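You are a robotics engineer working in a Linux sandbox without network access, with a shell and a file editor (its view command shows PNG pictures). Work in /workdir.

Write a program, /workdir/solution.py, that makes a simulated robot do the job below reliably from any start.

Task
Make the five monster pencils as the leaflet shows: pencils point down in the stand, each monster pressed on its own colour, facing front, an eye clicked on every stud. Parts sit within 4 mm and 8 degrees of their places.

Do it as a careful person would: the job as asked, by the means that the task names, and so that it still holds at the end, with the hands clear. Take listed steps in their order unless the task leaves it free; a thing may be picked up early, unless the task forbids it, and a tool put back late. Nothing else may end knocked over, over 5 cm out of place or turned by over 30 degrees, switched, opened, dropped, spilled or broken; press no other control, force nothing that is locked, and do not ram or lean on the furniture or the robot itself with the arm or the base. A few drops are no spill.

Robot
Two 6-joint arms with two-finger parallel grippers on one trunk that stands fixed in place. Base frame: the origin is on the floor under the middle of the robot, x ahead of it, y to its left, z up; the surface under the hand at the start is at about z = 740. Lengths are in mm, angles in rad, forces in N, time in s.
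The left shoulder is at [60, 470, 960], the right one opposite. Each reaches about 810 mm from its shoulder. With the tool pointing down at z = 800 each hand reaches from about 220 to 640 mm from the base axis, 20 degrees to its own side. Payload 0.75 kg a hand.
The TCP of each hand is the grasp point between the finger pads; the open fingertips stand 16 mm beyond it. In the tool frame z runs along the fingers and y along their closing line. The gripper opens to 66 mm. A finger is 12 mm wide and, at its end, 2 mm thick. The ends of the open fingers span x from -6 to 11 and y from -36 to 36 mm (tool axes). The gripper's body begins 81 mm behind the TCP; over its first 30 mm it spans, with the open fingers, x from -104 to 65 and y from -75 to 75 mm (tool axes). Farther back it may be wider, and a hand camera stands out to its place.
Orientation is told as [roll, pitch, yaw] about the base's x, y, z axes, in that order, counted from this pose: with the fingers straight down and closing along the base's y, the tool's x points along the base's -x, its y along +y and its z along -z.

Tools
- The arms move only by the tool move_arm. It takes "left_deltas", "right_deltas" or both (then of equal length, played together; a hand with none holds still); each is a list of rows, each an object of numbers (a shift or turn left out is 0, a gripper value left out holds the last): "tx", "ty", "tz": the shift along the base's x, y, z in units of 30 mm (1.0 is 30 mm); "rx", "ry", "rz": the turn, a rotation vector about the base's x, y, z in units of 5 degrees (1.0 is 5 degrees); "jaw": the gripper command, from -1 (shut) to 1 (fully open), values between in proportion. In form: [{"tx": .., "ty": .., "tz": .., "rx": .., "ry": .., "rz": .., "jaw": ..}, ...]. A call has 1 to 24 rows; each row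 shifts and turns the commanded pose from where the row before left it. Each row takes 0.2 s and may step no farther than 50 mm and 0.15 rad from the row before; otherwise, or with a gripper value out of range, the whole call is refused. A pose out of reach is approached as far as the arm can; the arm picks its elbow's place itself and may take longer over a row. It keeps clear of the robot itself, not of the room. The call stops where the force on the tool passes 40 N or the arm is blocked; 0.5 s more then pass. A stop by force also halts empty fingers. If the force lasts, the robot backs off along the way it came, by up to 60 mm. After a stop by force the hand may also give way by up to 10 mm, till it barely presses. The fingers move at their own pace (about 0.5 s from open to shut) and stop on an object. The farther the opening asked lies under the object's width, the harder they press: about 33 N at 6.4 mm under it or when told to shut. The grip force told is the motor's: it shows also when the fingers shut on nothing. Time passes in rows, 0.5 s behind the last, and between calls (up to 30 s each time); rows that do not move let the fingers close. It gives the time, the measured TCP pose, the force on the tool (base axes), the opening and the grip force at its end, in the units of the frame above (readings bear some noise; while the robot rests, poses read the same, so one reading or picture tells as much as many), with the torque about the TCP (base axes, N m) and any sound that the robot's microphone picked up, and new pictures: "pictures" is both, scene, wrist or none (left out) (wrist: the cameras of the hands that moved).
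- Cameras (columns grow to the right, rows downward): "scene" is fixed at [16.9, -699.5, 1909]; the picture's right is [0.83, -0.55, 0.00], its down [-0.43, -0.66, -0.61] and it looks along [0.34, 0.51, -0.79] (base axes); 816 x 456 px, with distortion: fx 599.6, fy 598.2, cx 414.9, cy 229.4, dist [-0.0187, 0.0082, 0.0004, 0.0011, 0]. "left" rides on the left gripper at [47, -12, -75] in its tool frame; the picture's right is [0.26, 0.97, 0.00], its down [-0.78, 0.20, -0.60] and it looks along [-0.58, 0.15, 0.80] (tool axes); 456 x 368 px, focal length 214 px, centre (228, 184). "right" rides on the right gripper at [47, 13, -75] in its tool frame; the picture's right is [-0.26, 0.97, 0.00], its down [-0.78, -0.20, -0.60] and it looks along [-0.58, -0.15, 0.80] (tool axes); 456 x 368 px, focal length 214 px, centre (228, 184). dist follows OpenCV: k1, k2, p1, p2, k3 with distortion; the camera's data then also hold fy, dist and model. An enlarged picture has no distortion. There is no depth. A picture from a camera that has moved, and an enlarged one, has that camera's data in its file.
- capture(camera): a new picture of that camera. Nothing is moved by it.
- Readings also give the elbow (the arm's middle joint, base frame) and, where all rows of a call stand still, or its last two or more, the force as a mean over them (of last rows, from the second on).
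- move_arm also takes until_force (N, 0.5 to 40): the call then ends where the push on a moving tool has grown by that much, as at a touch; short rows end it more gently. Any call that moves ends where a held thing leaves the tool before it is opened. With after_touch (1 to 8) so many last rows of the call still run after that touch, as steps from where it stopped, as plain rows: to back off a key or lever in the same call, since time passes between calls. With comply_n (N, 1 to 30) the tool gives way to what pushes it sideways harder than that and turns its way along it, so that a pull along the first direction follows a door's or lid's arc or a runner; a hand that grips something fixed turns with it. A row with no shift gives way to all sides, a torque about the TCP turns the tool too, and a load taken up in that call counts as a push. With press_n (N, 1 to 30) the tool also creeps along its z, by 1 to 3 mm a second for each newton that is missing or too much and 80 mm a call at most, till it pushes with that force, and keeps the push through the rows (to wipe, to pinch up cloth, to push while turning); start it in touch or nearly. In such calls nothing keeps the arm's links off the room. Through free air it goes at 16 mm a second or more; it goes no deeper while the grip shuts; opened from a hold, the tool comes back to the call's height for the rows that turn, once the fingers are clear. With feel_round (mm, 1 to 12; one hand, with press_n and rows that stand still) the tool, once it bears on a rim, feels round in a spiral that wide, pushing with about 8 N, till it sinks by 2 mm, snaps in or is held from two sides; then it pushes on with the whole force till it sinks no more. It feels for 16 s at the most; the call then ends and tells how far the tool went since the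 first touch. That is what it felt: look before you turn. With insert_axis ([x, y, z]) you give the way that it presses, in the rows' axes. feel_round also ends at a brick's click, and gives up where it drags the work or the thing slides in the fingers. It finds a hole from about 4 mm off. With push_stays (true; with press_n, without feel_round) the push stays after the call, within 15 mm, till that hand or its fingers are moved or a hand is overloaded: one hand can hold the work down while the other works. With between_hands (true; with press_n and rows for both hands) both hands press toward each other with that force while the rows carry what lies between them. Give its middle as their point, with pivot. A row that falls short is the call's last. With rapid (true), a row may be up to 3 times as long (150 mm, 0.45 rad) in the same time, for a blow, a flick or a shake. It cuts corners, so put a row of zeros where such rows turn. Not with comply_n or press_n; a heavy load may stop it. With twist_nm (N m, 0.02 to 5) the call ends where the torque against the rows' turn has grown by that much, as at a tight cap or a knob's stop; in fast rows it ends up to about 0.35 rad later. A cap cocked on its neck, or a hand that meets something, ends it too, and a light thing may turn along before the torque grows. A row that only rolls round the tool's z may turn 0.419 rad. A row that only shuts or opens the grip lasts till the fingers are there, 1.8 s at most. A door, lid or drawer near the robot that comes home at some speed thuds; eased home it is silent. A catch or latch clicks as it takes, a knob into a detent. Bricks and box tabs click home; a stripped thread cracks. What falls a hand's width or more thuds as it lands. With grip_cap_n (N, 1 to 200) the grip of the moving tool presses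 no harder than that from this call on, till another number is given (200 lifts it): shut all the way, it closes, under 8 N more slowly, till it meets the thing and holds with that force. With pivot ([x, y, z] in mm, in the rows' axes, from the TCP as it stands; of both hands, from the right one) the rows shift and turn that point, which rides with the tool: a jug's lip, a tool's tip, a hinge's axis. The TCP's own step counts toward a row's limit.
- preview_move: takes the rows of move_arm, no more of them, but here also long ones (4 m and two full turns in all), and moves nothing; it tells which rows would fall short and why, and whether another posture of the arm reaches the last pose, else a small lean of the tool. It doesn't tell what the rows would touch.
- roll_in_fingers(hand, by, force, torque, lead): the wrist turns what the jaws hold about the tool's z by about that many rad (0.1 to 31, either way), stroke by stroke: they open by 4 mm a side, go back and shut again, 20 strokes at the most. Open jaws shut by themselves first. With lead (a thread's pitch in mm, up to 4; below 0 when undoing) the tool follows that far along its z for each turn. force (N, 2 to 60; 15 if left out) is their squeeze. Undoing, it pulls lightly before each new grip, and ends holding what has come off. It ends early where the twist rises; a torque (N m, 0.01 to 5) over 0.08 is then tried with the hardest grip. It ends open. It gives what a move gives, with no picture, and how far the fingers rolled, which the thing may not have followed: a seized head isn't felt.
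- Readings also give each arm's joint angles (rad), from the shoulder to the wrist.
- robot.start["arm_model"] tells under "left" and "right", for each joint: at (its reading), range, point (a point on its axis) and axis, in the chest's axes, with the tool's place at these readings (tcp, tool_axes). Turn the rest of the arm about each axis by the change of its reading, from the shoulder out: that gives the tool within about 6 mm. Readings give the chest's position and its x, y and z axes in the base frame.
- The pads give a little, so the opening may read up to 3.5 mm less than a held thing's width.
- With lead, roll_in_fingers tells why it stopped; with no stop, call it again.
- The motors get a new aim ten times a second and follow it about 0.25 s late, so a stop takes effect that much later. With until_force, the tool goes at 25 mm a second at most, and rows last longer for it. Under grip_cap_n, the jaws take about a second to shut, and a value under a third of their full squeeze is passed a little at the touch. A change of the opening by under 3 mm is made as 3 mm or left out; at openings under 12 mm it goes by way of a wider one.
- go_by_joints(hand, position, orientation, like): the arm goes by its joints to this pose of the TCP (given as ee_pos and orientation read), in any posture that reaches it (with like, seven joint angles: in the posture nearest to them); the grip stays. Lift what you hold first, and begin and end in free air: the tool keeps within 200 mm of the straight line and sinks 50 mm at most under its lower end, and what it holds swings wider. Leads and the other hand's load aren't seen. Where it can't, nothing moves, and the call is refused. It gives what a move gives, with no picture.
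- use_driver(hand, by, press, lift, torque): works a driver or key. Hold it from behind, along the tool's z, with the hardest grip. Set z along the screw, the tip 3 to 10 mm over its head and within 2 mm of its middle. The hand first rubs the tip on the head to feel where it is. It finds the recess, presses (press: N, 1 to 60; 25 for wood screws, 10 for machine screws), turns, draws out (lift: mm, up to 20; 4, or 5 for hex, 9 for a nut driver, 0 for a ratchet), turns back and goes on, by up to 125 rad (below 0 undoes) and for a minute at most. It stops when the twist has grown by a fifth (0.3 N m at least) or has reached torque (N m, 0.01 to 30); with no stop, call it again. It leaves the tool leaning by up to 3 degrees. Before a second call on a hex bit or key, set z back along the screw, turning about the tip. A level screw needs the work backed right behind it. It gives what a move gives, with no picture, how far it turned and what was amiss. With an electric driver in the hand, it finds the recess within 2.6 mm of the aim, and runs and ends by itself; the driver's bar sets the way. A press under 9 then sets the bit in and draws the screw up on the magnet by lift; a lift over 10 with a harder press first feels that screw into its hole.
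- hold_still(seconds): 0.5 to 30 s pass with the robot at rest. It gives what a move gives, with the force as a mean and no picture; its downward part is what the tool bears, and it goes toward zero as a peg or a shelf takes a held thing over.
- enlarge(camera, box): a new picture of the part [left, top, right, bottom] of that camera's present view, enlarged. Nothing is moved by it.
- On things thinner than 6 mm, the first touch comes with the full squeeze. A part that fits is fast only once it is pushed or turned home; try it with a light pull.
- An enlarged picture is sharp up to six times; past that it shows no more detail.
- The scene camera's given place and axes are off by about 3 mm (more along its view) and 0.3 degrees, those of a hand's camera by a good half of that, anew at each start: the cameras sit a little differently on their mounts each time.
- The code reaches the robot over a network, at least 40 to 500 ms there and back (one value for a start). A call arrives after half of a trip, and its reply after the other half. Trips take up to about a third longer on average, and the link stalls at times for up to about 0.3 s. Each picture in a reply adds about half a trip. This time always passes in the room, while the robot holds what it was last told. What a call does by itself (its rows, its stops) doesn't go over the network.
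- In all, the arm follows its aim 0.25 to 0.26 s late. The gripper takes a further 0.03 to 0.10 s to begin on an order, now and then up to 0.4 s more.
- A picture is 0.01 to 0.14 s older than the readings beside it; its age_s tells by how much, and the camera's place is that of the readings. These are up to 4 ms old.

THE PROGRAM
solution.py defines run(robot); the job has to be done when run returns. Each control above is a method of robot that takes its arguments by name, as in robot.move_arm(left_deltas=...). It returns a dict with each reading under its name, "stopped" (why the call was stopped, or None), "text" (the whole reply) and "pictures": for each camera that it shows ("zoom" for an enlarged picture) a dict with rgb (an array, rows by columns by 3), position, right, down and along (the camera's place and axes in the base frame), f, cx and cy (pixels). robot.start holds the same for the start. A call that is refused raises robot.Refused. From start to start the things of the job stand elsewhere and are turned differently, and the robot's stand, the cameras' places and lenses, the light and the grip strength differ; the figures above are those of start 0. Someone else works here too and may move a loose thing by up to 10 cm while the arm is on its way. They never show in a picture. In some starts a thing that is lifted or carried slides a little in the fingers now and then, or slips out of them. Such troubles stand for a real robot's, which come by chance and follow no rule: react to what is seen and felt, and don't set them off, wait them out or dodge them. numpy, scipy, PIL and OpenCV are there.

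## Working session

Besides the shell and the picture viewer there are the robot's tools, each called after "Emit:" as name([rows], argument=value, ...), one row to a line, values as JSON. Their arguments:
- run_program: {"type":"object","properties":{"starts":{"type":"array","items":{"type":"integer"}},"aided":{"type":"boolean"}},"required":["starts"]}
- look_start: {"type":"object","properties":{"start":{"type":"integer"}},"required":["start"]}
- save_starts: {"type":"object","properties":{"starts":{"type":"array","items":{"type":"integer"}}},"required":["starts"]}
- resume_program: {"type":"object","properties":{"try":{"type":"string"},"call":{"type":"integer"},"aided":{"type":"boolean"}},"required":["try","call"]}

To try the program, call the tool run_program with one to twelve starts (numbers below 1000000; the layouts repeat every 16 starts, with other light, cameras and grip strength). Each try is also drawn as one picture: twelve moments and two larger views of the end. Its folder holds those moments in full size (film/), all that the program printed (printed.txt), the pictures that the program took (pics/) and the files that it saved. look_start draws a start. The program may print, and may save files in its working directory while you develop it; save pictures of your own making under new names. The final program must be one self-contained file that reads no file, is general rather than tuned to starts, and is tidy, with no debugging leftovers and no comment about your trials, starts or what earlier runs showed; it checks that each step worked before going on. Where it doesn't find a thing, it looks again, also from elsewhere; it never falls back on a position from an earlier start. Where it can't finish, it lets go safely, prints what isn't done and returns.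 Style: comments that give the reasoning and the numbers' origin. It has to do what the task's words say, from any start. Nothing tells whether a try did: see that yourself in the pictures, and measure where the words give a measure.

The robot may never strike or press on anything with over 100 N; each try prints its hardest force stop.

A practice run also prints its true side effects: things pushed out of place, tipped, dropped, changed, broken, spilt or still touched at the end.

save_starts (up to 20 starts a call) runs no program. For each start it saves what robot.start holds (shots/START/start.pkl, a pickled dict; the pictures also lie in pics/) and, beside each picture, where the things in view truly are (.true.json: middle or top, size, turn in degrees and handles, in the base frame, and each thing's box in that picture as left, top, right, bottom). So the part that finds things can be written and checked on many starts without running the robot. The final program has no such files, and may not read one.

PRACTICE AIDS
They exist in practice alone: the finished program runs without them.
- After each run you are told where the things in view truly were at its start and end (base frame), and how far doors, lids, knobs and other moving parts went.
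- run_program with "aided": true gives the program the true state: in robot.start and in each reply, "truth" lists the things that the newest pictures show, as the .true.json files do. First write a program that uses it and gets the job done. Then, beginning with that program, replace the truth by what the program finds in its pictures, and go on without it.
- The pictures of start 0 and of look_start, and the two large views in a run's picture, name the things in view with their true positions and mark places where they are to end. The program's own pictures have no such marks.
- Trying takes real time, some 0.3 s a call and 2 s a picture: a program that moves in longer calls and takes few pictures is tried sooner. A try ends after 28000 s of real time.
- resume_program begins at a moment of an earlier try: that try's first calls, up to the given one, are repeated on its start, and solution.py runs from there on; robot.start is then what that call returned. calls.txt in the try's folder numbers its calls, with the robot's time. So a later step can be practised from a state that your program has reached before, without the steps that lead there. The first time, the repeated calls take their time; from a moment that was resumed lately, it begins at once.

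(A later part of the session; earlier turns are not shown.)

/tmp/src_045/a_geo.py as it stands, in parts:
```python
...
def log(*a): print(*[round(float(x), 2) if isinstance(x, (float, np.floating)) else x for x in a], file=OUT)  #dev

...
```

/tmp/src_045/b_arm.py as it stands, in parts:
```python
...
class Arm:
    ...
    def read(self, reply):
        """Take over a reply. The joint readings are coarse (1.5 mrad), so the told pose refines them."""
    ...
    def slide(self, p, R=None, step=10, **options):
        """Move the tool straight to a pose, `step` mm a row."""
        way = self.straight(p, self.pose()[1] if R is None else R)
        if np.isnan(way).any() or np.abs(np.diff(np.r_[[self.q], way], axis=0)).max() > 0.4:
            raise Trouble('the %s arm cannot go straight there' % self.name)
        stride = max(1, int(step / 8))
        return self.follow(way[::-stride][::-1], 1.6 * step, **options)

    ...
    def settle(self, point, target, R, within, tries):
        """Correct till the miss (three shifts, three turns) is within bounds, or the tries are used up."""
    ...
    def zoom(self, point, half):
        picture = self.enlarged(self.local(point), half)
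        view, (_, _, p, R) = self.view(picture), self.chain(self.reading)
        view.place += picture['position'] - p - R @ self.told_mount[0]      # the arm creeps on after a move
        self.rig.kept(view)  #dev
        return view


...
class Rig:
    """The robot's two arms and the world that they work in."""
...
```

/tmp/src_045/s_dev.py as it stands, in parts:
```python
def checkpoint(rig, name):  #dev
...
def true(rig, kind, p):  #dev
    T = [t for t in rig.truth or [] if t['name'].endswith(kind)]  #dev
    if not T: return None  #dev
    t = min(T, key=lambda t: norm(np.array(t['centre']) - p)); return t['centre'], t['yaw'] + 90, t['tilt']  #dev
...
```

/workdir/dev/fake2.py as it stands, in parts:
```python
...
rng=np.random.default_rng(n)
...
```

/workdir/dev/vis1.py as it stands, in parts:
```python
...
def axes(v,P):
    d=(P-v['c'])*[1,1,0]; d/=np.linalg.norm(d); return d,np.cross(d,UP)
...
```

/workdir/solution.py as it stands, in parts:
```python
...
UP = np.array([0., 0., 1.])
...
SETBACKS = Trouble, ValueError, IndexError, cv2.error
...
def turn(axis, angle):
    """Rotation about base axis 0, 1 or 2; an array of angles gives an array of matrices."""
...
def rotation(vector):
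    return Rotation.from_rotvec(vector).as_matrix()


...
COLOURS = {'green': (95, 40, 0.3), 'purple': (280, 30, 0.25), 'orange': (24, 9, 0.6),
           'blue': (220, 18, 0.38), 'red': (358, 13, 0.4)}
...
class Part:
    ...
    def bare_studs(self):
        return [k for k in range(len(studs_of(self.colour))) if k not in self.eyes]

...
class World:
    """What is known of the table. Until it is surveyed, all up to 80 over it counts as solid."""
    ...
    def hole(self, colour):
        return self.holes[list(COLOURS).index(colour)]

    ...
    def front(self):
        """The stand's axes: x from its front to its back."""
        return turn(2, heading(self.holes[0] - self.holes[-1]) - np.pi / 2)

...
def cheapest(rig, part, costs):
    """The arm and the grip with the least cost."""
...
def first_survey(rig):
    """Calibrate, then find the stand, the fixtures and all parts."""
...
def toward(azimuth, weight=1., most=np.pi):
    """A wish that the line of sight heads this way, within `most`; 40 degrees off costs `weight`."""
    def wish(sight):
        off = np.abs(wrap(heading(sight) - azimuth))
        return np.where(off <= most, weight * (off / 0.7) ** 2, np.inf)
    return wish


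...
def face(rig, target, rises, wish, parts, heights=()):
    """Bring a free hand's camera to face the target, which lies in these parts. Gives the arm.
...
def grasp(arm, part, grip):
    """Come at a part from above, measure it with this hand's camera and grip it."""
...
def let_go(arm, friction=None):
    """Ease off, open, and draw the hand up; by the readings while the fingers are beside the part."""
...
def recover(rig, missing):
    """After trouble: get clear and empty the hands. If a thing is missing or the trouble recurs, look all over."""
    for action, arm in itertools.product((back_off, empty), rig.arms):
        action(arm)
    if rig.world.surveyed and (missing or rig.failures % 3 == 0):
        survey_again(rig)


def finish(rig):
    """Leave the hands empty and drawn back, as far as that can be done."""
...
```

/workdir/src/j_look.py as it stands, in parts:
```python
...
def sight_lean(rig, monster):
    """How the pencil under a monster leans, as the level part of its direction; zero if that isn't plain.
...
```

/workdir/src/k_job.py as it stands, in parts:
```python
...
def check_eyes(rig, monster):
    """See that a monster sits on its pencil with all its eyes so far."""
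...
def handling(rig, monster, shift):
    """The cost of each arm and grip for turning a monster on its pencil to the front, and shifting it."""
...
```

```bash
cd /workdir && cat src/j_look.py && cat dev/fake2.py && cat src/t_10.py src/t_9.py
```

```text
# ---------------------------------------------------------------- looking closely

def toward(azimuth, weight=1., most=np.pi):
    """A wish that the line of sight heads this way, within `most`; 40 degrees off costs `weight`."""
    def wish(sight):
        off = np.abs(wrap(heading(sight) - azimuth))
        return np.where(off <= most, weight * (off / 0.7) ** 2, np.inf)
    return wish


def athwart(line):
    """A wish that it heads across this line: 50 degrees or more from it, and 32 at least."""
    def wish(sight):
        apart = np.abs(np.sin(heading(sight) - heading(line)))
        return np.where(apart > 0.53, 2 * ramp(apart, 0.77, 0.53) ** 2, np.inf)
    return wish


def anyhow(_):
    return 0.


def face(rig, target, rises, wish, parts, heights=()):
    """Bring a free hand's camera to face the target, which lies in these parts. Gives the arm.

    The picture also shows the points at `heights` over the target. The hand stays higher than a
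    monster on the mat, in case someone has moved one.
    """
    choices, low = [], solid([600, 0, rig.world.level], (600, 1500, 40))
    for arm in rig.arms:
        other = rig.other(arm)
        if not arm.held:
            busy = other.solids(None if other.held else PARKED)
            hidden_by, keep_off = rig.world.solids(parts) + busy, rig.world.solids() + busy + [low]
            choices.append((arm, *vantage(arm, target + np.outer((0, *heights), UP), rises, wish, hidden_by, keep_off)))
    arm, q, _ = min(choices, key=lambda choice: choice[2])
    log('  face', arm.name, target, _)  #dev
    if q is None:
        raise Unseen('no hand can get a look at %s' % target.round())
    other = rig.other(arm)
    if not other.held:
        other.park()
    arm.travel(q, hold=2, jaw=OPEN)
    return arm


def inspect_pencil(view, pencil, across):
    """Bring a pencil's line up to date, in the plane that it spans with `across`."""
    across = unit(across - pencil.axes[:, 2] * (across @ pencil.axes[:, 2]))
    sheet = Mosaic([view], pencil.place, (115, 45), 1, (pencil.axes[:, 2], across))
    middle, way, score = find_line(sheet, pencil.colour, np.arange(-24, 25, 2.))
    along = (middle - pencil.place) @ way
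    log('   pencil line', pencil.axes.T @ (middle - pencil.place), np.degrees(way @ across), score)  #dev
    if score < 0.12:
        raise Missing('the %s is not where it was' % pencil)
    pencil.move(middle - along * way, rotation(np.cross(pencil.axes[:, 2], way)) @ pencil.axes)


def from_above(sight):
    return 3 + 3 * sight[:, 2]


def inspect_monster(rig, monster):
    """Find a standing monster's pose from two sides: its place by its studs, its turn by its mouth.

    On its pencil it leans by some degrees, which the shaft shows; the mouth would seem turned by that.
    """
    colour, own = monster.colour, [monster, *monster.eyes.values(), rig.world.pencils[monster.colour]]
    upright = rig.world.pencil_top(colour) if monster.placed else monster.place     # it may have swung over
    monster.move(np.r_[(monster.place + upright)[:2] / 2, upright[2]], turn(2, heading(monster.axes[:, 0])))
    top = monster.place + FLANGE * UP
    above = face(rig, top, (-70, -62, -54), from_above, own).zoom(top, 54)
    first, angle = sight_crown(above, monster, top, 22, np.radians(np.arange(-90, 90, 4)))
    if first.score < 0.22:
        log('   above', first.score)  #dev
        raise (Trouble if monster.placed else Missing)('the %s is not where it was' % monster)
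    top = first.at_height(top[2])
    monster.move(top - FLANGE * UP, turn(2, angle * (not monster.placed or abs(angle) < 0.6)) @ monster.axes)
    observer = face(rig, monster.place, (-36, -28, -20), toward(heading(monster.axes[:, 0])), own, (26, -38))
    front = observer.zoom(monster.place - 5 * UP + 8 * bool(monster.eyes) * UP, 62)
    second, _ = sight_crown(front, monster, top, 9)
    top, miss = meeting([first, second])
    top, axes = second.nearest(top), np.eye(3)      # the two hands may disagree by some mm
    higher = EYE_HEIGHT * len(monster.eyes) / len(studs_of(colour))     # where eyes were seen instead of studs
    if monster.placed:
        shaft = sight_shaft(front, colour, top - 68 * UP, 10)
        if shaft.score < 0.2:
            log('   shaft', shaft.score)  #dev
            raise Trouble('the %s is not on its pencil' % monster)
        axes = rotation(np.cross(UP, unit(top + higher * UP - shaft.point)))
    place = top + higher * UP - (FLANGE + higher) * axes[:, 2]
    angle, plain = face_turn(front, colour, place, axes)
    log('   monster', place, np.degrees(angle), 'pair', np.degrees(heading(monster.axes[:, 0])), 'scores', first.score, second.score, plain, 'miss', miss, 'lean', np.degrees(axes[:2, 2]), true(rig, 'monster', place))  #dev
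    if second.score < 0.18 or miss > 4 or plain < 0.12 or abs(place[2] - monster.place[2]) > 9:
        raise Trouble('the %s is not as it should be' % monster)
    monster.move(place, turn(2, angle))
    return above


def inspect_eye(rig, eye):
    """Find an upright eye's pose by its ball and its pupil, from above."""
    above = face(rig, eye.place, (-75, -67, -59), from_above, [eye]).zoom(eye.place, 36)
    pupil = sight_pupil(above, eye.place + eye.axes @ PUPIL, 12)
    ball = sight_ball(above, pupil.at_height(eye.place[2] + PUPIL[2]) - PUPIL[2] * UP, 13)
    place = ball.at_height(eye.place[2])
    back = place - pupil.at_height(eye.place[2] + PUPIL[2])
    log('   eye', place, np.degrees(heading(back)), 'scores', ball.score, pupil.score, norm(back[:2]), true(rig, 'eye', place))  #dev
    if ball.score < 0.18 or pupil.score < 0.25 or abs(norm(back[:2]) + PUPIL[0]) > 1.8:
        raise Missing('the eye is not where it was')
    eye.move(place, turn(2, heading(back)))


def look_round(rig, part, rises, half):
    """Close-ups of a part on the mat from three sides."""
    return [face(rig, part.place, rises, toward(azimuth, 2), [part]).zoom(part.place, half) for azimuth in (2.1, 0, -2.1)]


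def search_eye(rig, eye):
    """Find roughly how an eye rests, by its pupil and its smooth collar. One that has tipped lies on its face or back.

    One grip can roll it by 72 degrees, so no more is noted; what is left shows at the next search.
    """
    yaws, pitches = combinations(np.radians(np.arange(0, 360, 6)), np.radians(np.arange(-156, 204, 12)))
    turned = turn(2, yaws) @ turn(1, pitches)
    scores, pupils, collars = np.zeros(len(turned)), turned[None] @ PUPIL, -9 * turned[None, :, :, 2]
    for view in look_round(rig, eye, (-48, -38), 44):
        ball = sight_ball(view, eye.place, 22)
        if ball.score > 0.18:
            eye.move(ball.at_height(eye.place[2]), eye.axes)
            patch = Patch(view, eye.place, 20)
            ribs, on_ball = patch.blur(grooves(patch)[1], 0.5), (norm(patch.at, axis=2) < 8.5) & (patch.grey < 248)
            smooth = (ramp(ribs, np.percentile(ribs[norm(patch.at, axis=2) < 8.5], 70) + 1e-3, 0) - 0.35) * on_ball
            black = np.maximum(pupil_score(patch), 0)
            for image, points in (patch.blur(black, 1.5), pupils), (patch.blur(smooth, 3) / 2, collars):
                scores += (patch.shown_at(image, eye.place + points) * (points @ patch.sight < 3))[0]   # unless behind the ball
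        log('   fallen?', ball.score, eye.place, scores.max(), np.degrees([yaws[scores.argmax()], pitches[scores.argmax()]]), true(rig, 'eye', eye.place))  #dev
    if scores.max() < 0.15:
        raise Missing('the eye is not where it was')
    eye.move(eye.place, turn(2, yaws[scores.argmax()]) @ turn(1, np.clip(pitches[scores.argmax()], -1.25, 1.25)))


def search_monster(rig, monster):
    """Find roughly how a monster rests on the mat: its studs show whether it stands, or which way it lies."""
    level = rig.world.level
    seen = [sight_body(view, monster.colour, monster.place) for view in look_round(rig, monster, (-38, -30), 64)]
    middle, miss = meeting([body for body, _, _ in seen])
    ways = np.r_[[UP], turn(2, np.radians(np.arange(0, 360, 6)))[:, :, 0]]
    scores = sum(patch.shown_at(patch.blur(studs, 8), body.nearest(middle) + 24 * ways[None])[0] for body, patch, studs in seen)
    log('   fallen?', middle, miss, scores[0], scores.max(), np.degrees(heading(scores ** 2 @ ways)), true(rig, 'monster', middle))  #dev
    if miss > 6 or scores.max() < 0.02:
        raise Missing('the %s is not where it was' % monster)
    if scores.max() > 1.5 * scores[0]:      # its middle is 15 high on its back, 23 on its side
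        monster.move(np.r_[middle[:2], np.clip(middle[2] + 2, level + 15, level + 23)], lying(unit(scores[1:] ** 2 @ ways[1:])))
    else:
        faces = [face_turn(patch.view, monster.colour, body.point + 3 * UP, np.eye(3)) for body, patch, _ in seen]
        log('   faces', np.array(faces) * [57.3, 100])  #dev
        monster.move(np.r_[middle[:2], level - SOCKET], turn(2, max(faces, key=lambda found: found[1])[0]))


def inspect_loose(rig, part):
    """Find a loose monster's or eye's pose. One that the survey left in doubt may have fallen."""
    search, inspect = (search_eye, inspect_eye) if part.kind == 'eye' else (search_monster, inspect_monster)
    try:
        if part.doubt > 0.4:
            search(rig, part)
        if not part.fallen():
            inspect(rig, part)
    except (Missing, Unseen) as trouble:
        rig.world.blanks += [part.place] * (part.kind == 'eye')
        raise Missing(trouble) from trouble
    part.known, part.doubt = True, float(part.fallen())


def sight_twice(arm, p, R, guess, sight, reach):
    """Find a point with an arm's own camera: from beside a pose, then from about there, where it stays.

    The arms' errors, up to 7 mm between them, hardly change over so short a way. So what is
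    measured like this at taking and again at placing fits together within a millimetre.
    """
    def look(sideways, expected):
        shifts = np.transpose(combinations(np.arange(-54, 37, 6), sideways, (0, -8, -16, -28, -44, -62)))
        q, seen = arm.joints(p + shifts @ R.T, R), (expected - p) @ R - shifts
        steep = -unit(seen - arm.mount[0]) @ R[2]
        cost = (arm.strain(q) + np.abs(shifts) @ [1 / 40, -1 / 30, 1 / 25] + 3 * ramp(steep, 0.5, 0.2) ** 2
                + 24 * ramp(arm.outlook(seen), 24, -16) ** 2 + 9 * ramp(arm.clearance(q, arm.obstacles()), 14, 2) ** 2)
        best = np.argmin(cost + arm.rig.whim(len(q)))
        log('   look', shifts[best], arm.outlook(seen)[best], steep[best], arm.clearance(q[best], arm.obstacles()), cost[best])  #dev
        arm.travel(q[best], hold=2)
        return sight(arm.zoom(expected, reach + 24), expected, reach), shifts[best, 1]

    first, side = look((60, -60, 50, -50, 40, -40), guess)
    if first.score < 0.3:
        first = max(first, look(np.copysign([60, 50, 40], -side), guess)[0], key=lambda sighting: sighting.score)
    second, _ = look((0,), first.point if first.score > 0.22 else guess)
    point, miss = meeting([first, second])
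    log('   twice', point, 'd', point - guess, 'miss', miss, 'scores', first.score, second.score)  #dev
    if miss > 1 or abs(point[2] - guess[2]) > 8 or min(first.score, second.score) < 0.22:
        raise Trouble('the thing at %s is not as expected' % guess.round())
    return point


def sight_hole(arm, pencil):
    """Measure a held pencil and its hole with the other hand's camera. Gives the hole.

    A picture tells exactly how far left or right of the hole the pencil is, wherever its camera
    truly stands. So a second one, from another side if that can be had, settles the rest.
    """
    rig, hole = arm.rig, arm.rig.world.hole(pencil.colour)
    across, sight = pencil.axes[:, 0], None     # the pads keep the pencil in the plane between them
    for _ in range(2):
        try:
            observer = face(rig, hole + 55 * UP, (-35, -25), athwart(across), [pencil], (-55, 40, 80))
        except Unseen:
            if sight is None:
                raise
            break
        view = rig.kept(observer.view(observer.picture()))  #dev
        #final view = observer.view(observer.picture())
        inspect_pencil(view, pencil, across)
        arm.hold(pencil)
        top = Mosaic([view], hole, 22, 0.5)
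        dark = 1 - top.ring(top.grey, 0, 5.4) / (top.ring(top.grey, 7.2, 10) + 1)
        seen, score = top.best(top.blur(dark, 0.7) * (norm(top.at, axis=2) < 12))
        log('   hole', seen - hole, score)  #dev
        if score < 0.2:
            raise Missing('the hole for the %s is not where it was' % pencil)
        normal = np.cross(UP, seen - view.place)
        hole = seen if sight is None else hole + across * ((seen - hole) @ normal) / (across @ normal)
        across = sight = unit(np.cross(normal, UP))
        if arm.clearance(arm.q, observer.solids())[0] < 0: log('   OVERLAP')  #dev
    log('   pencil in grip', arm.grip.at, np.degrees(arm.grip.axes[1, 2]), hole - rig.world.hole(pencil.colour))  #dev
    return hole


def sight_socket(arm, pencil):
    """Measure a held monster against the pencil just under it, with the other hand's camera.

    The soft body may sit 3 off between the pads, and the socket forgives 1. Each level view
    tells how far left or right of the pencil it is; the grip is corrected by that.
    """
    rig, monster, wish = arm.rig, arm.held, anyhow
    lines, misses = [[0.25, 0, 0], [0, 0.25, 0], UP], [0., 0., 0.]      # what no view tells stays as it was
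    neck = pencil.place + (PENCIL_LENGTH / 2 - 7) * pencil.axes[:, 2]
    for _ in range(2):
        try:
            view = face(rig, neck + 17 * UP, (-4, 4, 12), wish, [monster, pencil], (22, -22)).zoom(neck + 24 * UP, 38)
        except Unseen:
            break
        socket, foot = monster.place + SOCKET * monster.axes[:, 2], sight_foot(view, monster)
        shaft = sight_shaft(view, pencil.colour, neck + foot.point - socket, 5)
        across, wish = unit(np.cross(socket - view.place, UP)), athwart(socket - view.place)
        log('   socket', across * 10, (foot.point - socket - shaft.point + neck) @ across, 'frames', shaft.point - neck, 'gap', socket[2] - neck[2] - 7, 'scores', foot.score, shaft.score)  #dev
        pickle.dump((monster.colour, socket, monster.place, monster.axes, neck, tuple(foot), tuple(shaft), view.__dict__), open('peeks.pkl', 'ab'))  #dev
        if foot.score > 0.8 and shaft.score > 0.3:
            lines.append(across)
            misses.append((foot.point - socket - shaft.point + neck) @ across)
    miss = np.linalg.lstsq(lines, misses, rcond=None)[0]
    log('   socket is off by', miss, 'tool', arm.pose()[1].T @ miss)  #dev
    monster.move(monster.place + miss, monster.axes)
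    arm.hold(monster)
    rig.other(arm).park()


def sight_turned(observer, monster):
    """By how much a monster on its pencil has turned since its last look; zero if that isn't plain."""
    view = observer.zoom(monster.place - 30 * UP, 60)
    high, low = (sight_shaft(view, monster.colour, monster.place - deep * UP, 12) for deep in (43, 80))
    axes = rotation(np.cross(UP, unit(high.point - low.point)))
    angle, plain = face_turn(view, monster.colour, high.point + 43 * axes[:, 2], axes)
    turned = wrap(angle - heading(monster.axes[:, 0]))
    log('   turned', np.degrees(turned), 'monster', np.degrees(angle), 'scores', high.score, low.score, plain, true(observer.rig, 'monster', monster.place))  #dev
    return turned * (plain > 0.15 and min(high.score, low.score) > 0.3 and abs(turned) < 0.35)


def sight_lean(rig, monster):
    """How the pencil under a monster leans, as the level part of its direction; zero if that isn't plain.

    From the front's left and its right, two points of the shaft each give a plane that it lies in.
    """
    colour, planes = monster.colour, []
    ends = np.array([monster.place - 45 * UP, rig.world.hole(colour) + 14 * UP])
    for azimuth in heading(rig.world.front()[:, 0]) + np.array([-0.7, 0.7]):
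        try:
            observer = face(rig, ends.mean(0), (-24, -16, -8), toward(azimuth, 3), [monster, rig.world.pencils[colour]], (33, -33))
        except Unseen:
            return np.zeros(3)
        view = observer.zoom(ends.mean(0), 54)
        high, low = (sight_shaft(view, colour, end, 15) for end in ends)
        log('   plane', np.degrees(heading(ends[0] - view.place)), norm(ends[0] - view.place), high.score, low.score)  #dev
        planes.append(unit(np.cross(high.point - view.place, low.point - view.place)) * (min(high.score, low.score) > 0.3))
    way = np.cross(*planes)
    log('   LEAN', np.degrees(way / way[2])[:2], 'M', ((way / way[2])[:2]) * (125 + 1.2 / norm((way / way[2])[:2])), true(rig, 'monster', monster.place))  #dev
    # The planes have to cross at 30 degrees or more, and the hole allows no lean over 6.
    return way / way[2] - UP if abs(way[2]) > max(0.5, 7 * norm(way[:2])) else np.zeros(3)


class Imprint(Patch):
    """The fine grain of a part between the fingers, in the tool's axes: it shows whether the part slides."""

    def __init__(self, arm, at, kind):
        half = 14 if kind == 'eye' else 24
        super().__init__(View(arm.enlarged(at, half + 6), *arm.mount, arm.balance), at, half, half / 80)
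        shade = np.log(self.grey + 20)
        grain = self.blur(shade, 0.8 * self.step) - self.blur(shade, 2.5 * self.step)
        self.grain = grain / (np.sqrt(self.blur(grain ** 2, 6 * self.step)) + 0.005)       # alike in sun and shade
        with open('imprints.pkl', 'ab') as f: pickle.dump((arm.rig.calls, kind, self.rgb.astype(np.uint8)), f)  #dev

    def since(self, earlier):
        """How far the part has moved across the line of sight; how alike it looks there, and where it was."""
        match = cv2.matchTemplate(self.grain, earlier.grain[40:-40, 40:-40], cv2.TM_CCOEFF_NORMED)
        _, alike, _, corner = cv2.minMaxLoc(match)
        log('   imprint', (np.array(corner) - 40) * self.step, alike, match[36:45, 36:45].max())  #dev
        return (np.array(corner) - 40) * self.step @ self.directions, alike, match[36:45, 36:45].max()


"""kinematic smoke test without vision: python3 dev/fake.py layout"""
import sys,os
exec(open('/workdir/dev/off.py').read()); os.chdir('/tmp'); OUT=open('/tmp/fake%s.txt'%sys.argv[1],'w',buffering=1)
n=int(sys.argv[1]); d=np.r_[SHIFT[n%16],0]
class Fake:
    class Refused(Exception): pass
    def __init__(s):
        s.start=pickle.load(open(f'/workdir/shots/{n%16}/start.pkl','rb')); s.t=0; s.pics=0; s.gap={'left':66,'right':66}; s.q={}
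    def move_arm(s,**k):
        r={'stopped':None,'text':''}
        for a in rig.arms:
            q=s.q.setdefault(a.name,a.reading.copy()); rows=k.get(a.name+'_deltas',[]); assert len(rows)<=24
            p,R=a.chain(q)[2:]
            for row in rows:
                t=30*np.array([row.get(x,0) for x in('tx','ty','tz')]); w=np.radians(5)*np.array([row.get(x,0) for x in('rx','ry','rz')]); assert norm(t)<50 and norm(w)<0.15,(t,w)
                p=p+t; R=rotation(w)@R; s.t+=.2
                for _ in range(3):
                    _,_,p0,R0=a.chain(q); q=q+np.linalg.solve(a.jacobian(q),np.r_[p-p0,turn_between(R0,R)])
                if 'jaw' in row:
                    g=(row['jaw']+1)*33
                    if g<1:
                        part=min(rig.world.parts(),key=lambda P:norm(P.place-p)); g={'pencil':6,'monster':38,'eye':17.3}[part.kind]
                    s.gap[a.name]=g
            s.q[a.name]=q; x=s.__dict__.setdefault('x'+a.name,q+SAG); x=np.clip(x,q+SAG-PLAY/2,q+SAG+PLAY/2); s.__dict__['x'+a.name]=x
            _,_,p,R=a.chain(x)
            r.update({a.name+'_joint angles':np.insert(x,2,0),a.name+'_ee_pos':p,a.name+'_orientation':Rotation.from_matrix(R@DOWNWARD).as_euler('xyz'),a.name+'_finger_gap':s.gap[a.name],a.name+'_force':[0,0,0]})
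            if a.held and rows and a.held.place[2]>900:
                z=(p+R@a.grip.at)[2]
                if z<{'monster':931,'eye':957,'pencil':0}[a.held.kind] and norm((p[:2]-rig.world.holes[:,:2]),axis=1).min()<30: r['text']='heard: snap'
        s.t+=.7; r['time']=s.t; return r
robot=Fake(); rig=Rig(robot,World()); _log=log; log=lambda *a: None if a[0]=="    >>" else _log(*a)
class DV:
    def __init__(s,a): p,R=a.pose(); s.place=p+R@a.mount[0]; robot.pics+=1
def zoom(a,point,half):
    at,l=a.pixel(a.local(point))
    if (at<0).any() or (at>a.lens[2]).any(): raise Trouble('camera does not face')
    m=np.minimum(at,a.lens[2]-at).min()/l
    if m<14: log('MARGIN',m)
    return DV(a)
Arm.zoom=zoom; Arm.picture=lambda a:None; Arm.view=lambda a,p:DV(a); Rig.kept=lambda s,v:v
S=lambda v,g:Sighting(v.place,g,1.); sight_foot=lambda v,m:S(v,m.place+SOCKET*UP)
sight_seated=lambda v,m,k,r:S(v,m.eyes[k].place); sight_ball=sight_pupil=lambda v,g,r:S(v,g); sight_stud=sight_top=sight_shaft=lambda v,c,g,r:S(v,g); sight_crown=lambda v,m,g,r,t=0:(S(v,g),0.)
seen=set()
def face_turn(v,c,p,a):
    m=rig.world.monsters[c]; e=0
    if not m.bare_studs() and c not in seen: seen.add(c); e=rng.choice([-.17,.17])
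    if any(a.held for a in rig.arms): e=rng.choice([-.17,.17])
    return heading(m.axes[:,0])+e,1.
inspect_pencil=lambda *a:None; checkpoint=lambda *a:None
def inspect_eye(rig,e): face(rig,e.place,(-75,-67,-59),from_above,[e]).zoom(e.place,36); e.known=True; e.move(e.place,turn(2,heading(e.axes[:,0])))
class Mosaic:
    def __init__(s,v,c,*a): s.c=c; s.at=np.zeros((1,1,2))
    ring=blur=lambda *a:1; grey=0
    def best(s,x): return s.c,1
def survey_again(*a): pass
class Imprint:
    def __init__(s,a,at,k): s.centre=at; s.view=DV(a)
    def since(s,e): return np.zeros(3),1.,1.
w=rig.world; w.surveyed=True; w.holes=np.array([[525,20+66*k,805.] for k in (2,1,0,-1,-2)])+d
old=ck('023_start7','pencils').world; w.fixtures=[f+np.r_[d-[-100,0,0],np.zeros(13)] for f in old.fixtures[:1]]
for c in COLOURS:
    w.pencils[c].move(np.array([507.,TP[c],767])+d,lying(old.pencils[c].axes[:,2] if 0 else np.array([1.,0,0]))); w.monsters[c].move(np.array([*TM[c][:2],792.])+d,turn(2,np.radians(TM[c][2]+90))); w.pegs[c]=w.monsters[c].place
    p=w.pencils[c]; w.fixtures+=[solid(p.place+p.axes@[11,0,al],(8,22,7),0,p.axes) for al in(-42,48)]+[solid(w.pegs[c]-20*UP,(0,0,20),4)]
rng=np.random.default_rng(n)
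for i,xy in enumerate([(432,-120),(432,-172),(432,-223),(432,-276),(377,-145),(377,-199),(377,-250),(377,-302)]): w.eyes.append(Part('eye','white',np.r_[xy,758.7]+d,turn(2,rng.uniform(-3,3) if i==n%8 else 0.)))
rig.time=0
for a in rig.arms: a.aim=a.reading-SAG; robot.q[a.name]=a.aim.copy()
t=time.time(); work(rig); print(n,'calls',rig.calls,'sim',round(robot.t),'pics',robot.pics,'cpu',round(time.time()-t),'undone',len(undone(w)))


_travel = Arm.travel
def slipping_travel(self, goal, without=(), **options):
    w, memo = self.rig.world, self.rig.__dict__.setdefault('memo', {})
    part = self.held
    if part and part.place[2] < 880 and self.chain(goal)[2][2] > 930:
        done = sum(e.placed for e in w.eyes); y = w.holes[2][1]
        key = part.colour if part.kind == 'monster' else (part.kind, done)
        if key not in memo and (y < 45 and key in ('red', ('eye', 7)) or 45 < y < 95 and key in (('eye', 5), ('eye', 7))):
            memo[key] = 1
            corners = [self.q] + self.route(goal, self.obstacles(without))
            way = np.concatenate([self.between(a, b, 24) for a, b in zip(corners, corners[1:])])
            self.follow(way[:max(1, len(way) // 4)], 20, anew=True, hold=1)
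            self.fingers(OPEN); self.fingers(0); log('INJECTED SLIP', part, part.place)
    return _travel(self, goal, without, **options)
Arm.travel = slipping_travel


def run(robot):
    rig = Rig(robot, World()); first_survey(rig); w = rig.world; rng = np.random.default_rng(int(rig.time * 10))
    rig.tag = 'prep'
    two = w.holes[2][1] > 45
    jobs = sorted(w.eyes, key=lambda e: -e.place[1])[:3] + [w.monsters[c] for c in (('green', 'orange') if two else ('green', 'purple'))]
    spots = [(-160, 60), (-150, -10), (-150, -80), (-110, 120), (-100, 20)]
    for k, (part, (x, y)) in enumerate(zip(jobs, spots)):
        try:
            if part.kind == 'eye': inspect_eye(rig, part)
            else: part.move(part.place, turn(2, 0.))
            if part.kind == 'eye':
                grips = grips_for('eye')[0]; cost = taking(rig, part) + 3 * (np.abs(grips.axes[:, 1, 2]) > 0.1)
                arm, grip = cheapest(rig, part, cost)
            else: arm, grip = cheapest(rig, part, taking(rig, part))
            take(arm, part, grip)
            spot = np.r_[w.holes[2][:2] + [x, y], w.level + (75 if part.kind == 'eye' else 50)]
            best = []
            for a, t, r in zip(*combinations(np.arange(-180, 180, 15.), np.arange(0, 61, 10.), (0, 180, 30, -30))):
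                R = tool(a, t, r); axes = R @ arm.grip.axes
                if axes[2, 2] < (0.7 if part.kind == 'eye' else 0.5 if k == 4 or two else 2) and (part.kind == 'eye' or axes[0, 2] < 0.3):
                    q = arm.joints(spot - R @ arm.grip.at, R)
                    if arm.strain(q) < 1 and arm.clearance(q, arm.obstacles(), OPEN)[0] > 5: best.append((q, a, t, r))
            q, a, t, r = best[rng.integers(len(best))]
            arm.travel(q, hold=2); arm.lose(); arm.fingers(OPEN); arm.retreat(60 * UP)
            part.move(np.r_[spot[:2], w.level + 20], np.eye(3))
            log('DROPPED', part, spot, a, t, r)
        except (Trouble, ValueError) as t:
            log('T', t)
            for arm in rig.arms:
                back_off(arm); empty(arm)
    survey_again(rig); checkpoint(rig, 'dropped')
    for part in [e for e in w.eyes if e.doubt > 0.4] + jobs[3:]:
        for attempt in range(2):
            try:
                log('==', part, part.place, part.doubt); rig.tag = 'search %s' % part
                inspect_loose(rig, part)
                if not part.fallen(): break
                arm, grip, stop = choose(rig, part, taking(rig, part) * 0 if 0 else np.zeros(taking(rig, part).shape))
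                take(arm, part, grip); put_down(arm, *stop); log('RIGHTED', true(rig, part.kind, part.place), part.place, np.degrees(heading(part.axes[:, 0])))
            except Trouble as t:
                log('T', t)
                for arm in rig.arms:
                    back_off(arm); empty(arm)
    finish(rig)
```

```bash
cd /workdir && cat src/g_world.py src/h_plan.py && cat build.py
```

```text
# ---------------------------------------------------------------- the things on the table

# Each kind as a rounded box in its own axes: half sizes and radius. A pencil's z runs from its
# point to its end.
BODIES = {'pencil': ((0, 0, 83.5), 4.), 'monster': ((4, 10, 9), 13.), 'eye': ((0, 0, 0), 9.5)}


class Part:
    """A pencil, monster or eye, with its origin and axes as last known."""

    def __init__(self, kind, colour, place=np.zeros(3), axes=np.eye(3)):
        self.kind, self.colour, self.place, self.axes = kind, colour, place, axes
        self.known = False      # it has had a close look since it was last moved
        self.placed, self.doubt = False, 0.
        self.checked = False    # it has been seen in its place
        self.eyes = {}          # a monster's, by their studs
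        self.straightened = self.finished = False       # with all of them on: stood upright, and last looked at

    def __str__(self):
        return '%s %s' % (self.colour, self.kind)

    def move(self, place, axes):
        """Note a new pose; the eyes on a monster go along."""
        self.place, self.axes = place, axes
        for stud, eye in self.eyes.items():
            eye.move(self.stud(stud) + EYE_HEIGHT * axes[:, 2], axes)

    def fallen(self):
        return self.kind != 'pencil' and self.axes[2, 2] < 0.7

    def stud(self, index):
        return self.place + self.axes @ studs_of(self.colour)[index]

    def bare_studs(self):
        return [k for k in range(len(studs_of(self.colour))) if k not in self.eyes]

    def solid(self):
        return solid(self.place, *BODIES[self.kind], self.axes)

    def balls(self):
        """Balls that fill it, in its own axes."""
        half, radius = BODIES[self.kind]
        centres = np.transpose(combinations(*(np.linspace(-h, h, int(np.ceil(h / radius)) + 1) for h in half)))
        return np.c_[centres, np.full(len(centres), radius)]


def lying(way):
    """Axes of a lying pencil; its x, which is ahead once it stands, points down."""
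    return np.stack([-UP, np.cross(way, -UP), way], 1)


class World:
    """What is known of the table. Until it is surveyed, all up to 80 over it counts as solid."""

    def __init__(self):
        self.surveyed, self.level, self.holes = False, MAT, None
        self.pencils, self.monsters = ({c: Part(kind, c) for c in COLOURS} for kind in ('pencil', 'monster'))
        self.eyes, self.fixtures, self.pegs = [], [], {}
        self.blanks = []        # where an eye seemed to be and none was
        self.plain_pupil = 0.   # how plainly an upright eye shows from above, in this light

    def parts(self):
        return [*self.pencils.values(), *self.monsters.values(), *self.eyes]

    def hole(self, colour):
        return self.holes[list(COLOURS).index(colour)]

    def pencil_top(self, colour):
        """Where an upright pencil ends; that is also the origin of the monster on it."""
        return self.hole(colour) + (PENCIL_LENGTH - HOLE_DEPTH) * UP

    def front(self):
        """The stand's axes: x from its front to its back."""
        return turn(2, heading(self.holes[0] - self.holes[-1]) - np.pi / 2)

    def askew(self, monster):
        return wrap(heading(monster.axes[:, 0]) - heading(self.front()[:, 0]))

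    def solids(self, without=()):
        """The mat, the robot's own plate (up to x 215 and z 833), the stand, and then all else."""
        mat = solid([600, 0, self.level - 500], (600, 1500, 500))
        plate = solid([-285, 0, 333], (500, 1500, 500), 4)
        if self.holes is None:
            return [mat, plate, solid([600, 0, MAT], (400, 1500, 80))]
        stand = solid(self.holes.mean(0) - STAND_HEIGHT / 2 * UP, (*STAND_HALF, STAND_HEIGHT / 2), 0, self.front())
        return [mat, plate, stand] + self.fixtures + [part.solid() for part in self.parts() if part not in without]


# ---------------------------------------------------------------- choosing poses

LIFT = 50.      # a monster's peg is 28 deep in it


def near(solids, point, within):
    return [s for s in solids if distance(point, [s]) < within]


def vantage(arm, points, rises, wish, hidden_by, keep_off):
    """Joint angles for a look at the first of the points that shows them all, and their cost.

    The line of sight rises by one of `rises` (degrees); `wish` puts a cost on its direction. It
    lies in the plane between the open fingers, 10 to 50 degrees off the tool's axis, which may
    be spun round it. It has to pass `hidden_by`, and the arm has to keep off `keep_off`.
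    """
    side, rise, far, off, spin = combinations(np.arange(36), rises, (135, 170, 220, 290, 380),
                                              (10, 30, 50), np.arange(-120, 121, 30.))
    frame = turn(2, np.radians(10 * side)) @ turn(1, -np.radians(rise))
    sight, R = frame[:, :, 0], frame @ turn(0, np.radians(spin)) @ tool(0, 90 - off)
    camera = points[0] - far[:, None] * sight
    p = camera - R @ arm.mount[0]
    q = arm.joints(p, R)
    cost = (arm.strain(q) + 0.12 * np.nan_to_num(np.abs(q - arm.q).sum(1)) + (far - 135) / 90
            + 0.1 * (np.abs(spin) / 90 + np.abs(off - 30) / 20) + wish(sight) + arm.rig.whim(12)[side // 3])
    order = np.flatnonzero(np.isfinite(cost))
    for point in points:
        cost[order] += 4 * ramp(arm.outlook(((point - p[order])[:, None] @ R[order])[:, 0]), 25, 0) ** 2
    order = order[np.argsort(cost[order])]
    line = points[0] + np.linspace(0.06, 1, 30)[:, None, None] * (camera[order] - points[0])
    order = order[distance(line, near(hidden_by, points[0], 380)).min(0) > 5]
    for first in range(0, len(order), 80):
        some = order[first:first + 80]
        some = some[arm.clearance(q[some], keep_off, OPEN) > 16]
        if len(some):
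            return q[some[0]], cost[some[0]]
    return None, np.inf


def grips_for(kind):
    """The ways to hold a kind of part, a cost for each, and the opening to come at it with.

    The pads' middle is at x 2.5, and the fingers end at z 16.
    """
    if kind == 'pencil':        # 10 behind its middle, which is between the rack's rails
        tilt, depth = combinations((70, 80, 90, 60), (8, 13, 15))
        R, cost = tool(0, tilt), np.abs(tilt - 70) / 40 + (depth - 8) / 5
        at = np.c_[np.full(len(R), 2.5), 0 * depth, depth] - 10 * R[:, 2]
        return Grip(at, np.swapaxes(R, 1, 2)), cost, 26.
    if kind == 'monster':       # across its width or its depth, as square as may be
        face, askew, tilt = combinations((0, 90, -90, 180), np.arange(-24, 25, 6.), (28, 34, 40, 46, 52, 60))
        R = tool(face + askew, tilt)
        cost = (askew / 24) ** 2 + 0.2 * (face % 180 > 0) + ((tilt - 38) / 20) ** 2
        return Grip(np.tile([2.5, 0, 6], (len(R), 1)), np.swapaxes(R, 1, 2)), cost, 60.
    # An eye: a pad had better miss the pupil, 3 in radius. Past a roll of 105 the camera can't see
    # under the eye. The fingers reach as far past its middle as keeps their lowest corner 2.8 over its foot.
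    azimuth, tilt, roll = combinations(np.arange(-180, 180, 10.), np.arange(12, 53, 8.), np.arange(-105, 106, 15.))
    R = tool(azimuth, tilt, roll)
    past = (EYE_HEIGHT - 2.8 - np.abs(R[:, 2, :2]) @ [6, 16.5]) / -R[:, 2, 2]
    pupil = np.abs(R[:, :, 1] @ PUPIL)
    cost = 0.3 * (roll / 90) ** 2 + 0.4 * ramp(pupil, 5.5, 7) ** 2 + 6 * (pupil > 7.1) + 0.3 * ramp(past, 5, 3)
    at, fit = np.c_[np.full(len(R), 2.5), 0 * past, 16 - np.minimum(past, 5.5)], (past > 3.2) & (pupil < 8.3)
    return Grip(at[fit], np.swapaxes(R[fit], 1, 2)), cost[fit], 28.


def effort(arm, grips, place, axes, solids, gap, rise=LIFT):
    """For each grip, the cost of holding a part at a pose and `rise` over it; infinite if it can't be.

    A nearly straight elbow and a turned forearm both make fine moves and pushes go astray.
    Fingertips may come close to the mat; from other things the hand should keep 8.
    """
    p, R = grips.pose(place, axes)
    q, above = arm.joints(p, R), arm.joints(p + rise * UP, R)
    elbow = np.minimum(q[..., 2], above[..., 2])
    awkward = 2.5 * ramp(elbow, 1.2, 0.75) ** 2 + 0.3 * (np.abs(q[..., 3]) + np.abs(q - above).sum(-1))
    cost = np.where(elbow > 0.75, arm.strain(q) + arm.strain(above) + awkward, np.inf)
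    reached = np.isfinite(cost)
    room, over_mat = (arm.clearance(q[reached], some, gap) for some in (near(solids[1:], place, 250), solids[:1]))
    tight = 4 * ramp(room, 8, 0) ** 3 + ramp(over_mat, 3, -1) ** 2
    cost[reached] += np.where((room > 0.5) & (over_mat > -0.5), tight, np.inf)
    return cost


def efforts(rig, kind, place, axes, solids, rise=LIFT):
    """The effort for each arm and each grip of a kind of part."""
    grips, _, gap = grips_for(kind)
    return np.array([effort(arm, grips, place, axes, solids, gap, rise) for arm in rig.arms])


def dislike(rig, kind):
    """A cost for each arm and grip as such; it is higher for those like one that has failed at this step."""
    grips, cost, _ = grips_for(kind)
    costs = np.array([cost, cost])
    for arm, grip in itertools.chain(*rig.failed):
        costs[rig.arms.index(arm)] += ramp(norm(turn_between(grip.axes, grips.axes), axis=1), 0.6, 0)
    return costs


def taking(rig, part):
    """The cost of taking a part where it is, for each arm and grip."""
    return dislike(rig, part.kind) + efforts(rig, part.kind, part.place, part.axes, rig.world.solids([part]))


def cheapest(rig, part, costs):
    """The arm and the grip with the least cost."""
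    if not np.isfinite(costs.min()):
        raise Trouble('no hand can bring the %s to its place' % part)
    side, index = np.unravel_index(costs.argmin(), costs.shape)
    grip = grips_for(part.kind)[0].only(index)
    log('  grip', part, rig.arms[side].name, 'az', np.degrees(heading(grip.axes[2])), 'tilt', np.degrees(np.arccos(-grip.axes[2, 2])), 'slant', np.degrees(grip.axes[1, 2]), 'xz', grip.axes[0, 2], 'cost', costs.min())  #dev
    return rig.arms[side], grip


def stops(world, part):
    """Poses of a part at rest on the mat (upright, but a pencil lying) with room for a hand round it.

    The mat reaches 195 in front of the stand's middle.
    """
    x, y = combinations((-95, -120, -145, -165), np.arange(-160, 161, 40))
    spots = world.holes[2] + np.c_[x, y, 0 * x] @ world.front().T
    spots[:, 2] = world.level + {'pencil': 3.5, 'monster': -SOCKET, 'eye': EYE_HEIGHT}[part.kind]
    others = world.solids([part])[1:] + [solid(blank, radius=15) for blank in world.blanks]
    balls = part.balls()
    room = distance(spots + 10 * UP, others)
    poses = [(spot, lying(axes[:, 0]) if part.kind == 'pencil' else axes)
             for spot in spots[room > min(45, room.max() - 8)] for axes in turn(2, np.radians(np.arange(-180, 180, 30)))]
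    return [(place, axes) for place, axes in poses
            if (distance(place + balls[:, :3] @ axes.T, near(others, place, 110)) > balls[:, 3] + 12).all()]


class Plan(NamedTuple):
    """What it costs to bring a part to its place; what each arm and grip costs at first; its stop on the mat."""
    cost: float
    taking: np.ndarray
    stop: tuple


def choose(rig, part, placing):
    """The arm and grip to take a part with; and a pose on the mat, if it has to change grips there.

    `placing` is the cost of doing the job with each arm and grip. A change costs 1, and is
    looked for only where the best single grip is a bad one.
    """
    world, (grips, _, gap), again, first = rig.world, grips_for(part.kind), dislike(rig, part.kind), taking(rig, part)
    useful, solids = np.isfinite(np.minimum(first, placing)).any(0), world.solids([part])

    def by_way_of(stop, solids):
        there = np.full(first.shape, np.inf)
        there[:, useful] = [effort(arm, grips.only(useful), *stop, solids, gap) for arm in rig.arms]
        return Plan(np.min(first + there) + np.min(again + there + placing) + 1, first + there, stop)

    at_once = first + placing + (np.inf if part.fallen() else 0)      # a fallen part is stood up first
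    best = Plan(at_once.min(), at_once, None)
    direct = best.cost  #dev
    if best.cost > 4:       # ranked on a bare table first, which is quicker
        for hope in sorted((by_way_of(stop, solids[:3]) for stop in stops(world, part)), key=lambda plan: plan.cost):
            if hope.cost < best.cost:
                best = min(best, by_way_of(hope.stop, solids), key=lambda plan: plan.cost)
    cost, stop = best.cost, best.stop  #dev
    log('  choose', cost, direct, stop and (stop[0], np.degrees(heading(stop[1][:, 0])).round()))  #dev
    return *cheapest(rig, part, best.taking), best.stop


"""python3 build.py [final] [extra files...]: join src/[a-s]_*.py (+ extras) into solution.py"""
import sys,glob,re
final='final' in sys.argv; extra=[a for a in sys.argv[1:] if a.endswith('.py')]; ck=[a for a in sys.argv[1:] if ':' in a]
files=sorted(glob.glob('/workdir/src/[a-s]_*.py'))+['/workdir/src/'+e for e in extra]
out=[]
for f in files:
    for l in open(f):
        if l.rstrip().endswith('#dev'):
            if not final: out.append(l)
        elif l.lstrip().startswith('#final '):
            if final: out.append(l.replace('#final ',''))
        else: out.append(l)
s=''.join(out)
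for c in ck:
    import base64,pickle
    r,n=c.split(':'); b=open(f'/workdir/runs/{r}/ck_{n}.pkl','rb').read(); s+='\nBLOB=%r\n'%base64.b64encode(b); print('resume',r,'call',pickle.loads(b)[0])
if final: s=re.sub(r'\n{4,}','\n\n\n',s).rstrip()+'\n'
open('/workdir/solution.py','w').write(s)
```

```bash
cd /workdir && cat > src/t_11.py <<'EOF'


def run(robot):
    rig = Rig(robot, World()); first_survey(rig); w = rig.world; rng = np.random.default_rng(int(rig.time * 10))
    colour = list(COLOURS)[rng.integers(5)]
    pencil, monster = w.pencils[colour], w.monsters[colour]

    def do(step, part, *more):
        for attempt in range(4):
            try:
                rig.failed, rig.grips = [], []
                rig.tag = '%s %s' % (step.__name__[6:], part.colour); checkpoint(rig, '%d' % rig.calls); log('==', step.__name__, part, 'time', rig.time)
                return step(rig, part, *more)
            except SETBACKS as t:
                log('TROUBLE', t); print('Trouble', t)
                if not isinstance(t, Trouble): import traceback; log(traceback.format_exc()); print('CRASH')
                recover(rig, isinstance(t, Missing))

    def tip_over(rig, monster):
        check_eyes(rig, monster)
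        way = turn(2, rng.uniform(-3.14, 3.14))[:, 0]
        now = sight_lean(rig, monster)
        shift = way * 11.5 - now * 137
        arm, grip = cheapest(rig, monster, handling(rig, monster, shift))
        grasp(arm, monster, grip)
        place = monster.place + shift
        R = rotation(np.cross(UP, way * 0.087 - now)) @ w.front() @ arm.grip.axes.T
        arm.slide(place - R @ arm.grip.at, R, step=6, hold=1)
        arm.settle(arm.grip.at, place, R, (1, 1, 2, 0.025, 0.025, 0.012), 4)
        let_go(arm)
        log('TIPPED', way)

    def watch(rig, monster, seconds):
        arm = face(rig, monster.place, (-36, -28, -20), toward(0), [monster, *monster.eyes.values(), pencil], (26, -38))
        for _ in range(2):
            arm.zoom(monster.place, 150); log('WATCH', rig.time, true(rig, 'monster', monster.place), true(rig, 'pencil', pencil.place))
            for _ in range(seconds // 30): robot.hold_still(seconds=30)
            seconds = 0

    try:
        do(stand_pencil, pencil); do(check_pencil, pencil); do(press_monster, monster); do(turn_front, monster)
        for _ in range(2):
            if monster.bare_studs(): do(press_eye, monster)
        for k in range(3):
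            do(straighten, monster)
            do(watch, monster, 30)
            do(check_finished, monster)
            do(watch, monster, 120 if k == 1 else 0)
            if k < 2: do(tip_over, monster)
        log('HOLE', w.hole(colour), colour)
    except Exception:
        import traceback; log(traceback.format_exc()); print('CRASH')
    finish(rig)
EOF
python3 build.py t_11.py && python3 -c "import ast;ast.parse(open('/workdir/solution.py').read())" && cat dev/off.py | head -20; grep -n "def zoom" -A14 src/b_arm.py; grep -n "def enlarged" -A16 src/b_arm.py; grep -n "truth" src/b_arm.py; grep -n "def sight_shaft" -A22 src/f_close.py
```

```text
"""offline: load a survey run and calibrate"""
import os,sys,pickle; os.environ['LOGF']='/dev/null'; exec(open('/workdir/solution.py').read()); OUT=sys.stdout
sys.path.insert(0,'/workdir/dev'); from u import grid
class FakeRobot:
    def __init__(s,n): s.start=pickle.load(open(f'/workdir/shots/{n%16}/start.pkl','rb'))
def survey_of(run):
    D=pickle.load(open(f'/workdir/runs/{run}/D.pkl','rb')); rig=Rig(FakeRobot(int(run.split('start')[1])),World()); shots=[]
    for name,reading,rgb,mount,lens,truth in D:
        arm=rig.arms[name=='right']; arm.mount=arm.told_mount=mount; arm.lens=lens; arm.reading=reading
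        v=arm.view(dict(rgb=rgb,f=lens[0],cx=lens[1][0],cy=lens[1][1])); v.truth=truth; shots.append((arm,reading,v))
    return rig,shots
def mk(d):
    v=View.__new__(View); v.__dict__.update(d); return v
def views_of(r): return [mk(d) for n,d in pickle.load(open(f'/tmp/{r}.pkl','rb'))]
def loadv(run):
    L=[]
    with open(f'/workdir/runs/{run}/views.pkl','rb') as f:
        while 1:
            try: L.append(mk(pickle.load(f)))
            except EOFError: break
432:    def zoom(self, point, half):
433-        picture = self.enlarged(self.local(point), half)
434-        view, (_, _, p, R) = self.view(picture), self.chain(self.reading)
435-        view.place += picture['position'] - p - R @ self.told_mount[0]      # the arm creeps on after a move
436-        self.rig.kept(view)  #dev
437-        return view
438-
439-
440-class View:
441-    """A picture with the calibrated place and axes (right, down, along) of its camera.
442-
443-    `open` marks what the hand's own fingers leave free.
444-    """
445-
446-    def __init__(self, picture, place, axes, balance):
422:    def enlarged(self, point, half):
423-        """An enlarged picture of all within `half` mm of a point of the tool."""
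424-        (at, large), size = self.pixel(point), self.lens[2]
425-        if (at < 0).any() or (at > size).any():
426-            raise Trouble('the %s camera does not face the thing' % self.name)
427-        scale = np.clip(2 * half * large / size[1], 1 / 6, 1)      # six times enlarged is as sharp as it gets
428-        corner = np.clip(at - size * scale / 2, 0, size * (1 - scale))
429-        box = np.r_[corner, corner + size * scale].round().astype(int).tolist()
430-        return self.rig.call('enlarge', camera=self.name, box=box)['pictures']['zoom']
431-
432-    def zoom(self, point, half):
433-        picture = self.enlarged(self.local(point), half)
434-        view, (_, _, p, R) = self.view(picture), self.chain(self.reading)
435-        view.place += picture['position'] - p - R @ self.told_mount[0]      # the arm creeps on after a move
436-        self.rig.kept(view)  #dev
437-        return view
438-
472:        self.truth, self.nviews, self.tag = robot.start.get('truth'), 0, ''  #dev
498:        self.truth = reply.get('truth', self.truth)  #dev
507:        self.nviews += 1; view.n = self.nviews; view.truth = self.truth; view.tag = self.tag; view.hands = [(a.pose(), a.gap) for a in self.arms]  #dev
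109:def sight_shaft(view, colour, guess, reach):
110-    """The middle of a standing pencil, 7.5 thick, at the height of the guess."""
111-    patch = Patch(view, guess, reach + 10)
112-    across, along = np.abs(np.moveaxis(patch.offsets(8), -1, 0))
113-    paint = patch.tint(colour)
114-    score = patch.mean(paint, (across < 3.7) & (along < 6)) - patch.mean(paint, (across > 3.7) & (across < 6) & (along < 6))
115-    return patch.peak(score * (np.abs(patch.at[..., 1]) < 0.1), reach)
116-
117-
118-def sight_foot(view, monster):
119-    """The middle of a held monster's flat underside, seen level: its outline is alike on both sides."""
120-    patch = Patch(view, monster.place + (SOCKET + 12) * UP, 32)
121-    yarn = patch.blur(patch.tint(monster.colour, 1.5), 1) > 0.7      # without its hair; the stand tinges it from below
122-    middle = len(yarn) // 2
123-
124-    def extent(lines):
125-        return np.logical_and.accumulate(lines, 1).sum(1) * patch.step
126-
127-    under = np.median(extent(yarn.T[middle - 40:middle + 41, middle::-1]))
128-    band = yarn[np.abs(patch.at[:, 0, 1] + under - 7) < 4.5]      # the fingers end 15 over the underside
129-    right, left = extent(band[:, middle:]), extent(band[:, middle::-1])
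130-    # Seen at a slant, the nearer end of an oval (half axes 19 and 13, or 19 and 17) looks larger.
131-    wide = monster.axes[:, 1]
```

```bash
cd /workdir && nproc && python3 - <<'EOF'
s=open('dev/fake2.py').read()
if 'real_lean' not in s:
    s=s.replace("inspect_pencil=lambda *a:None;","""real_lean=sight_lean; leaned=set()
def sight_lean(rig,m):
    r=real_lean(rig,m)
    if m.colour in leaned: return r*0
    leaned.add(m.colour); return turn(2,rng.uniform(-3,3))[:,0]*0.08
inspect_pencil=lambda *a:None;""")
    open('dev/fake2.py','w').write(s)
EOF
(for n in 0 4; do timeout 500 python3 dev/fake2.py $n > /tmp/f2_$n.out 2>&1 & done; wait); cat /tmp/f2_0.out /tmp/f2_4.out; grep -hE "straighten|check_finished|plane|costs|TROUBLE|MARGIN|grip " /tmp/fake0.txt | awk '/straighten/{p=1} p' | head -80
```

```text
2
The five monster pencils are made.
0 calls 1311 sim 3634 pics 261 cpu 148 undone 0
Trouble: the purple monster is not in the left hand
The five monster pencils are made.
4 calls 1333 sim 3811 pics 269 cpu 199 undone 0
== straighten green monster time 2827.4 failures 0
   plane -39.98 159.61 1.0 1.0
   plane 29.94 134.54 1.0 1.0
   costs 1.48
  grip green monster left az -84.0 tilt 40.0 slant 0.0 xz -0.64 cost 1.48
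== straighten purple monster time 2915.0 failures 0
   plane -39.79 130.38 1.0 1.0
   plane 29.1 135.2 1.0 1.0
   costs 5.38
  grip purple monster left az -96.0 tilt 34.0 slant 0.0 xz -0.56 cost 5.38
== straighten orange monster time 3013.9 failures 0
   plane -39.92 130.03 1.0 1.0
   plane 40.07 130.44 1.0 1.0
   costs 6.04
  grip orange monster left az -72.0 tilt 40.0 slant 0.0 xz -0.64 cost 6.04
== straighten blue monster time 3137.9 failures 0
   plane -39.95 134.47 1.0 1.0
   plane 40.0 129.96 1.0 1.0
   costs 5.8
  grip blue monster right az 72.0 tilt 40.0 slant 0.0 xz -0.64 cost 5.8
== straighten red monster time 3251.2 failures 0
   plane -30.77 130.07 1.0 1.0
   plane 39.84 128.61 1.0 1.0
   costs 1.57
  grip red monster right az 84.0 tilt 40.0 slant 0.0 xz -0.64 cost 1.57
== check_finished red monster time 3332.1 failures 0
   plane -28.83 132.74 1.0 1.0
   plane 39.15 133.11 1.0 1.0
   costs 1.61
== check_finished orange monster time 3376.7 failures 0
   plane -41.27 132.47 1.0 1.0
   plane 40.65 131.24 1.0 1.0
   costs 5.22
== check_finished blue monster time 3451.6 failures 0
   plane -30.14 135.76 1.0 1.0
   plane 38.53 135.77 1.0 1.0
   costs 4.3
== check_finished purple monster time 3500.1 failures 0
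   plane -41.44 133.91 1.0 1.0
   plane 29.73 131.13 1.0 1.0
   costs 4.27
== check_finished green monster time 3575.8 failures 0
   plane -39.94 162.4 1.0 1.0
   plane 38.12 123.48 1.0 1.0
   costs 1.39
```

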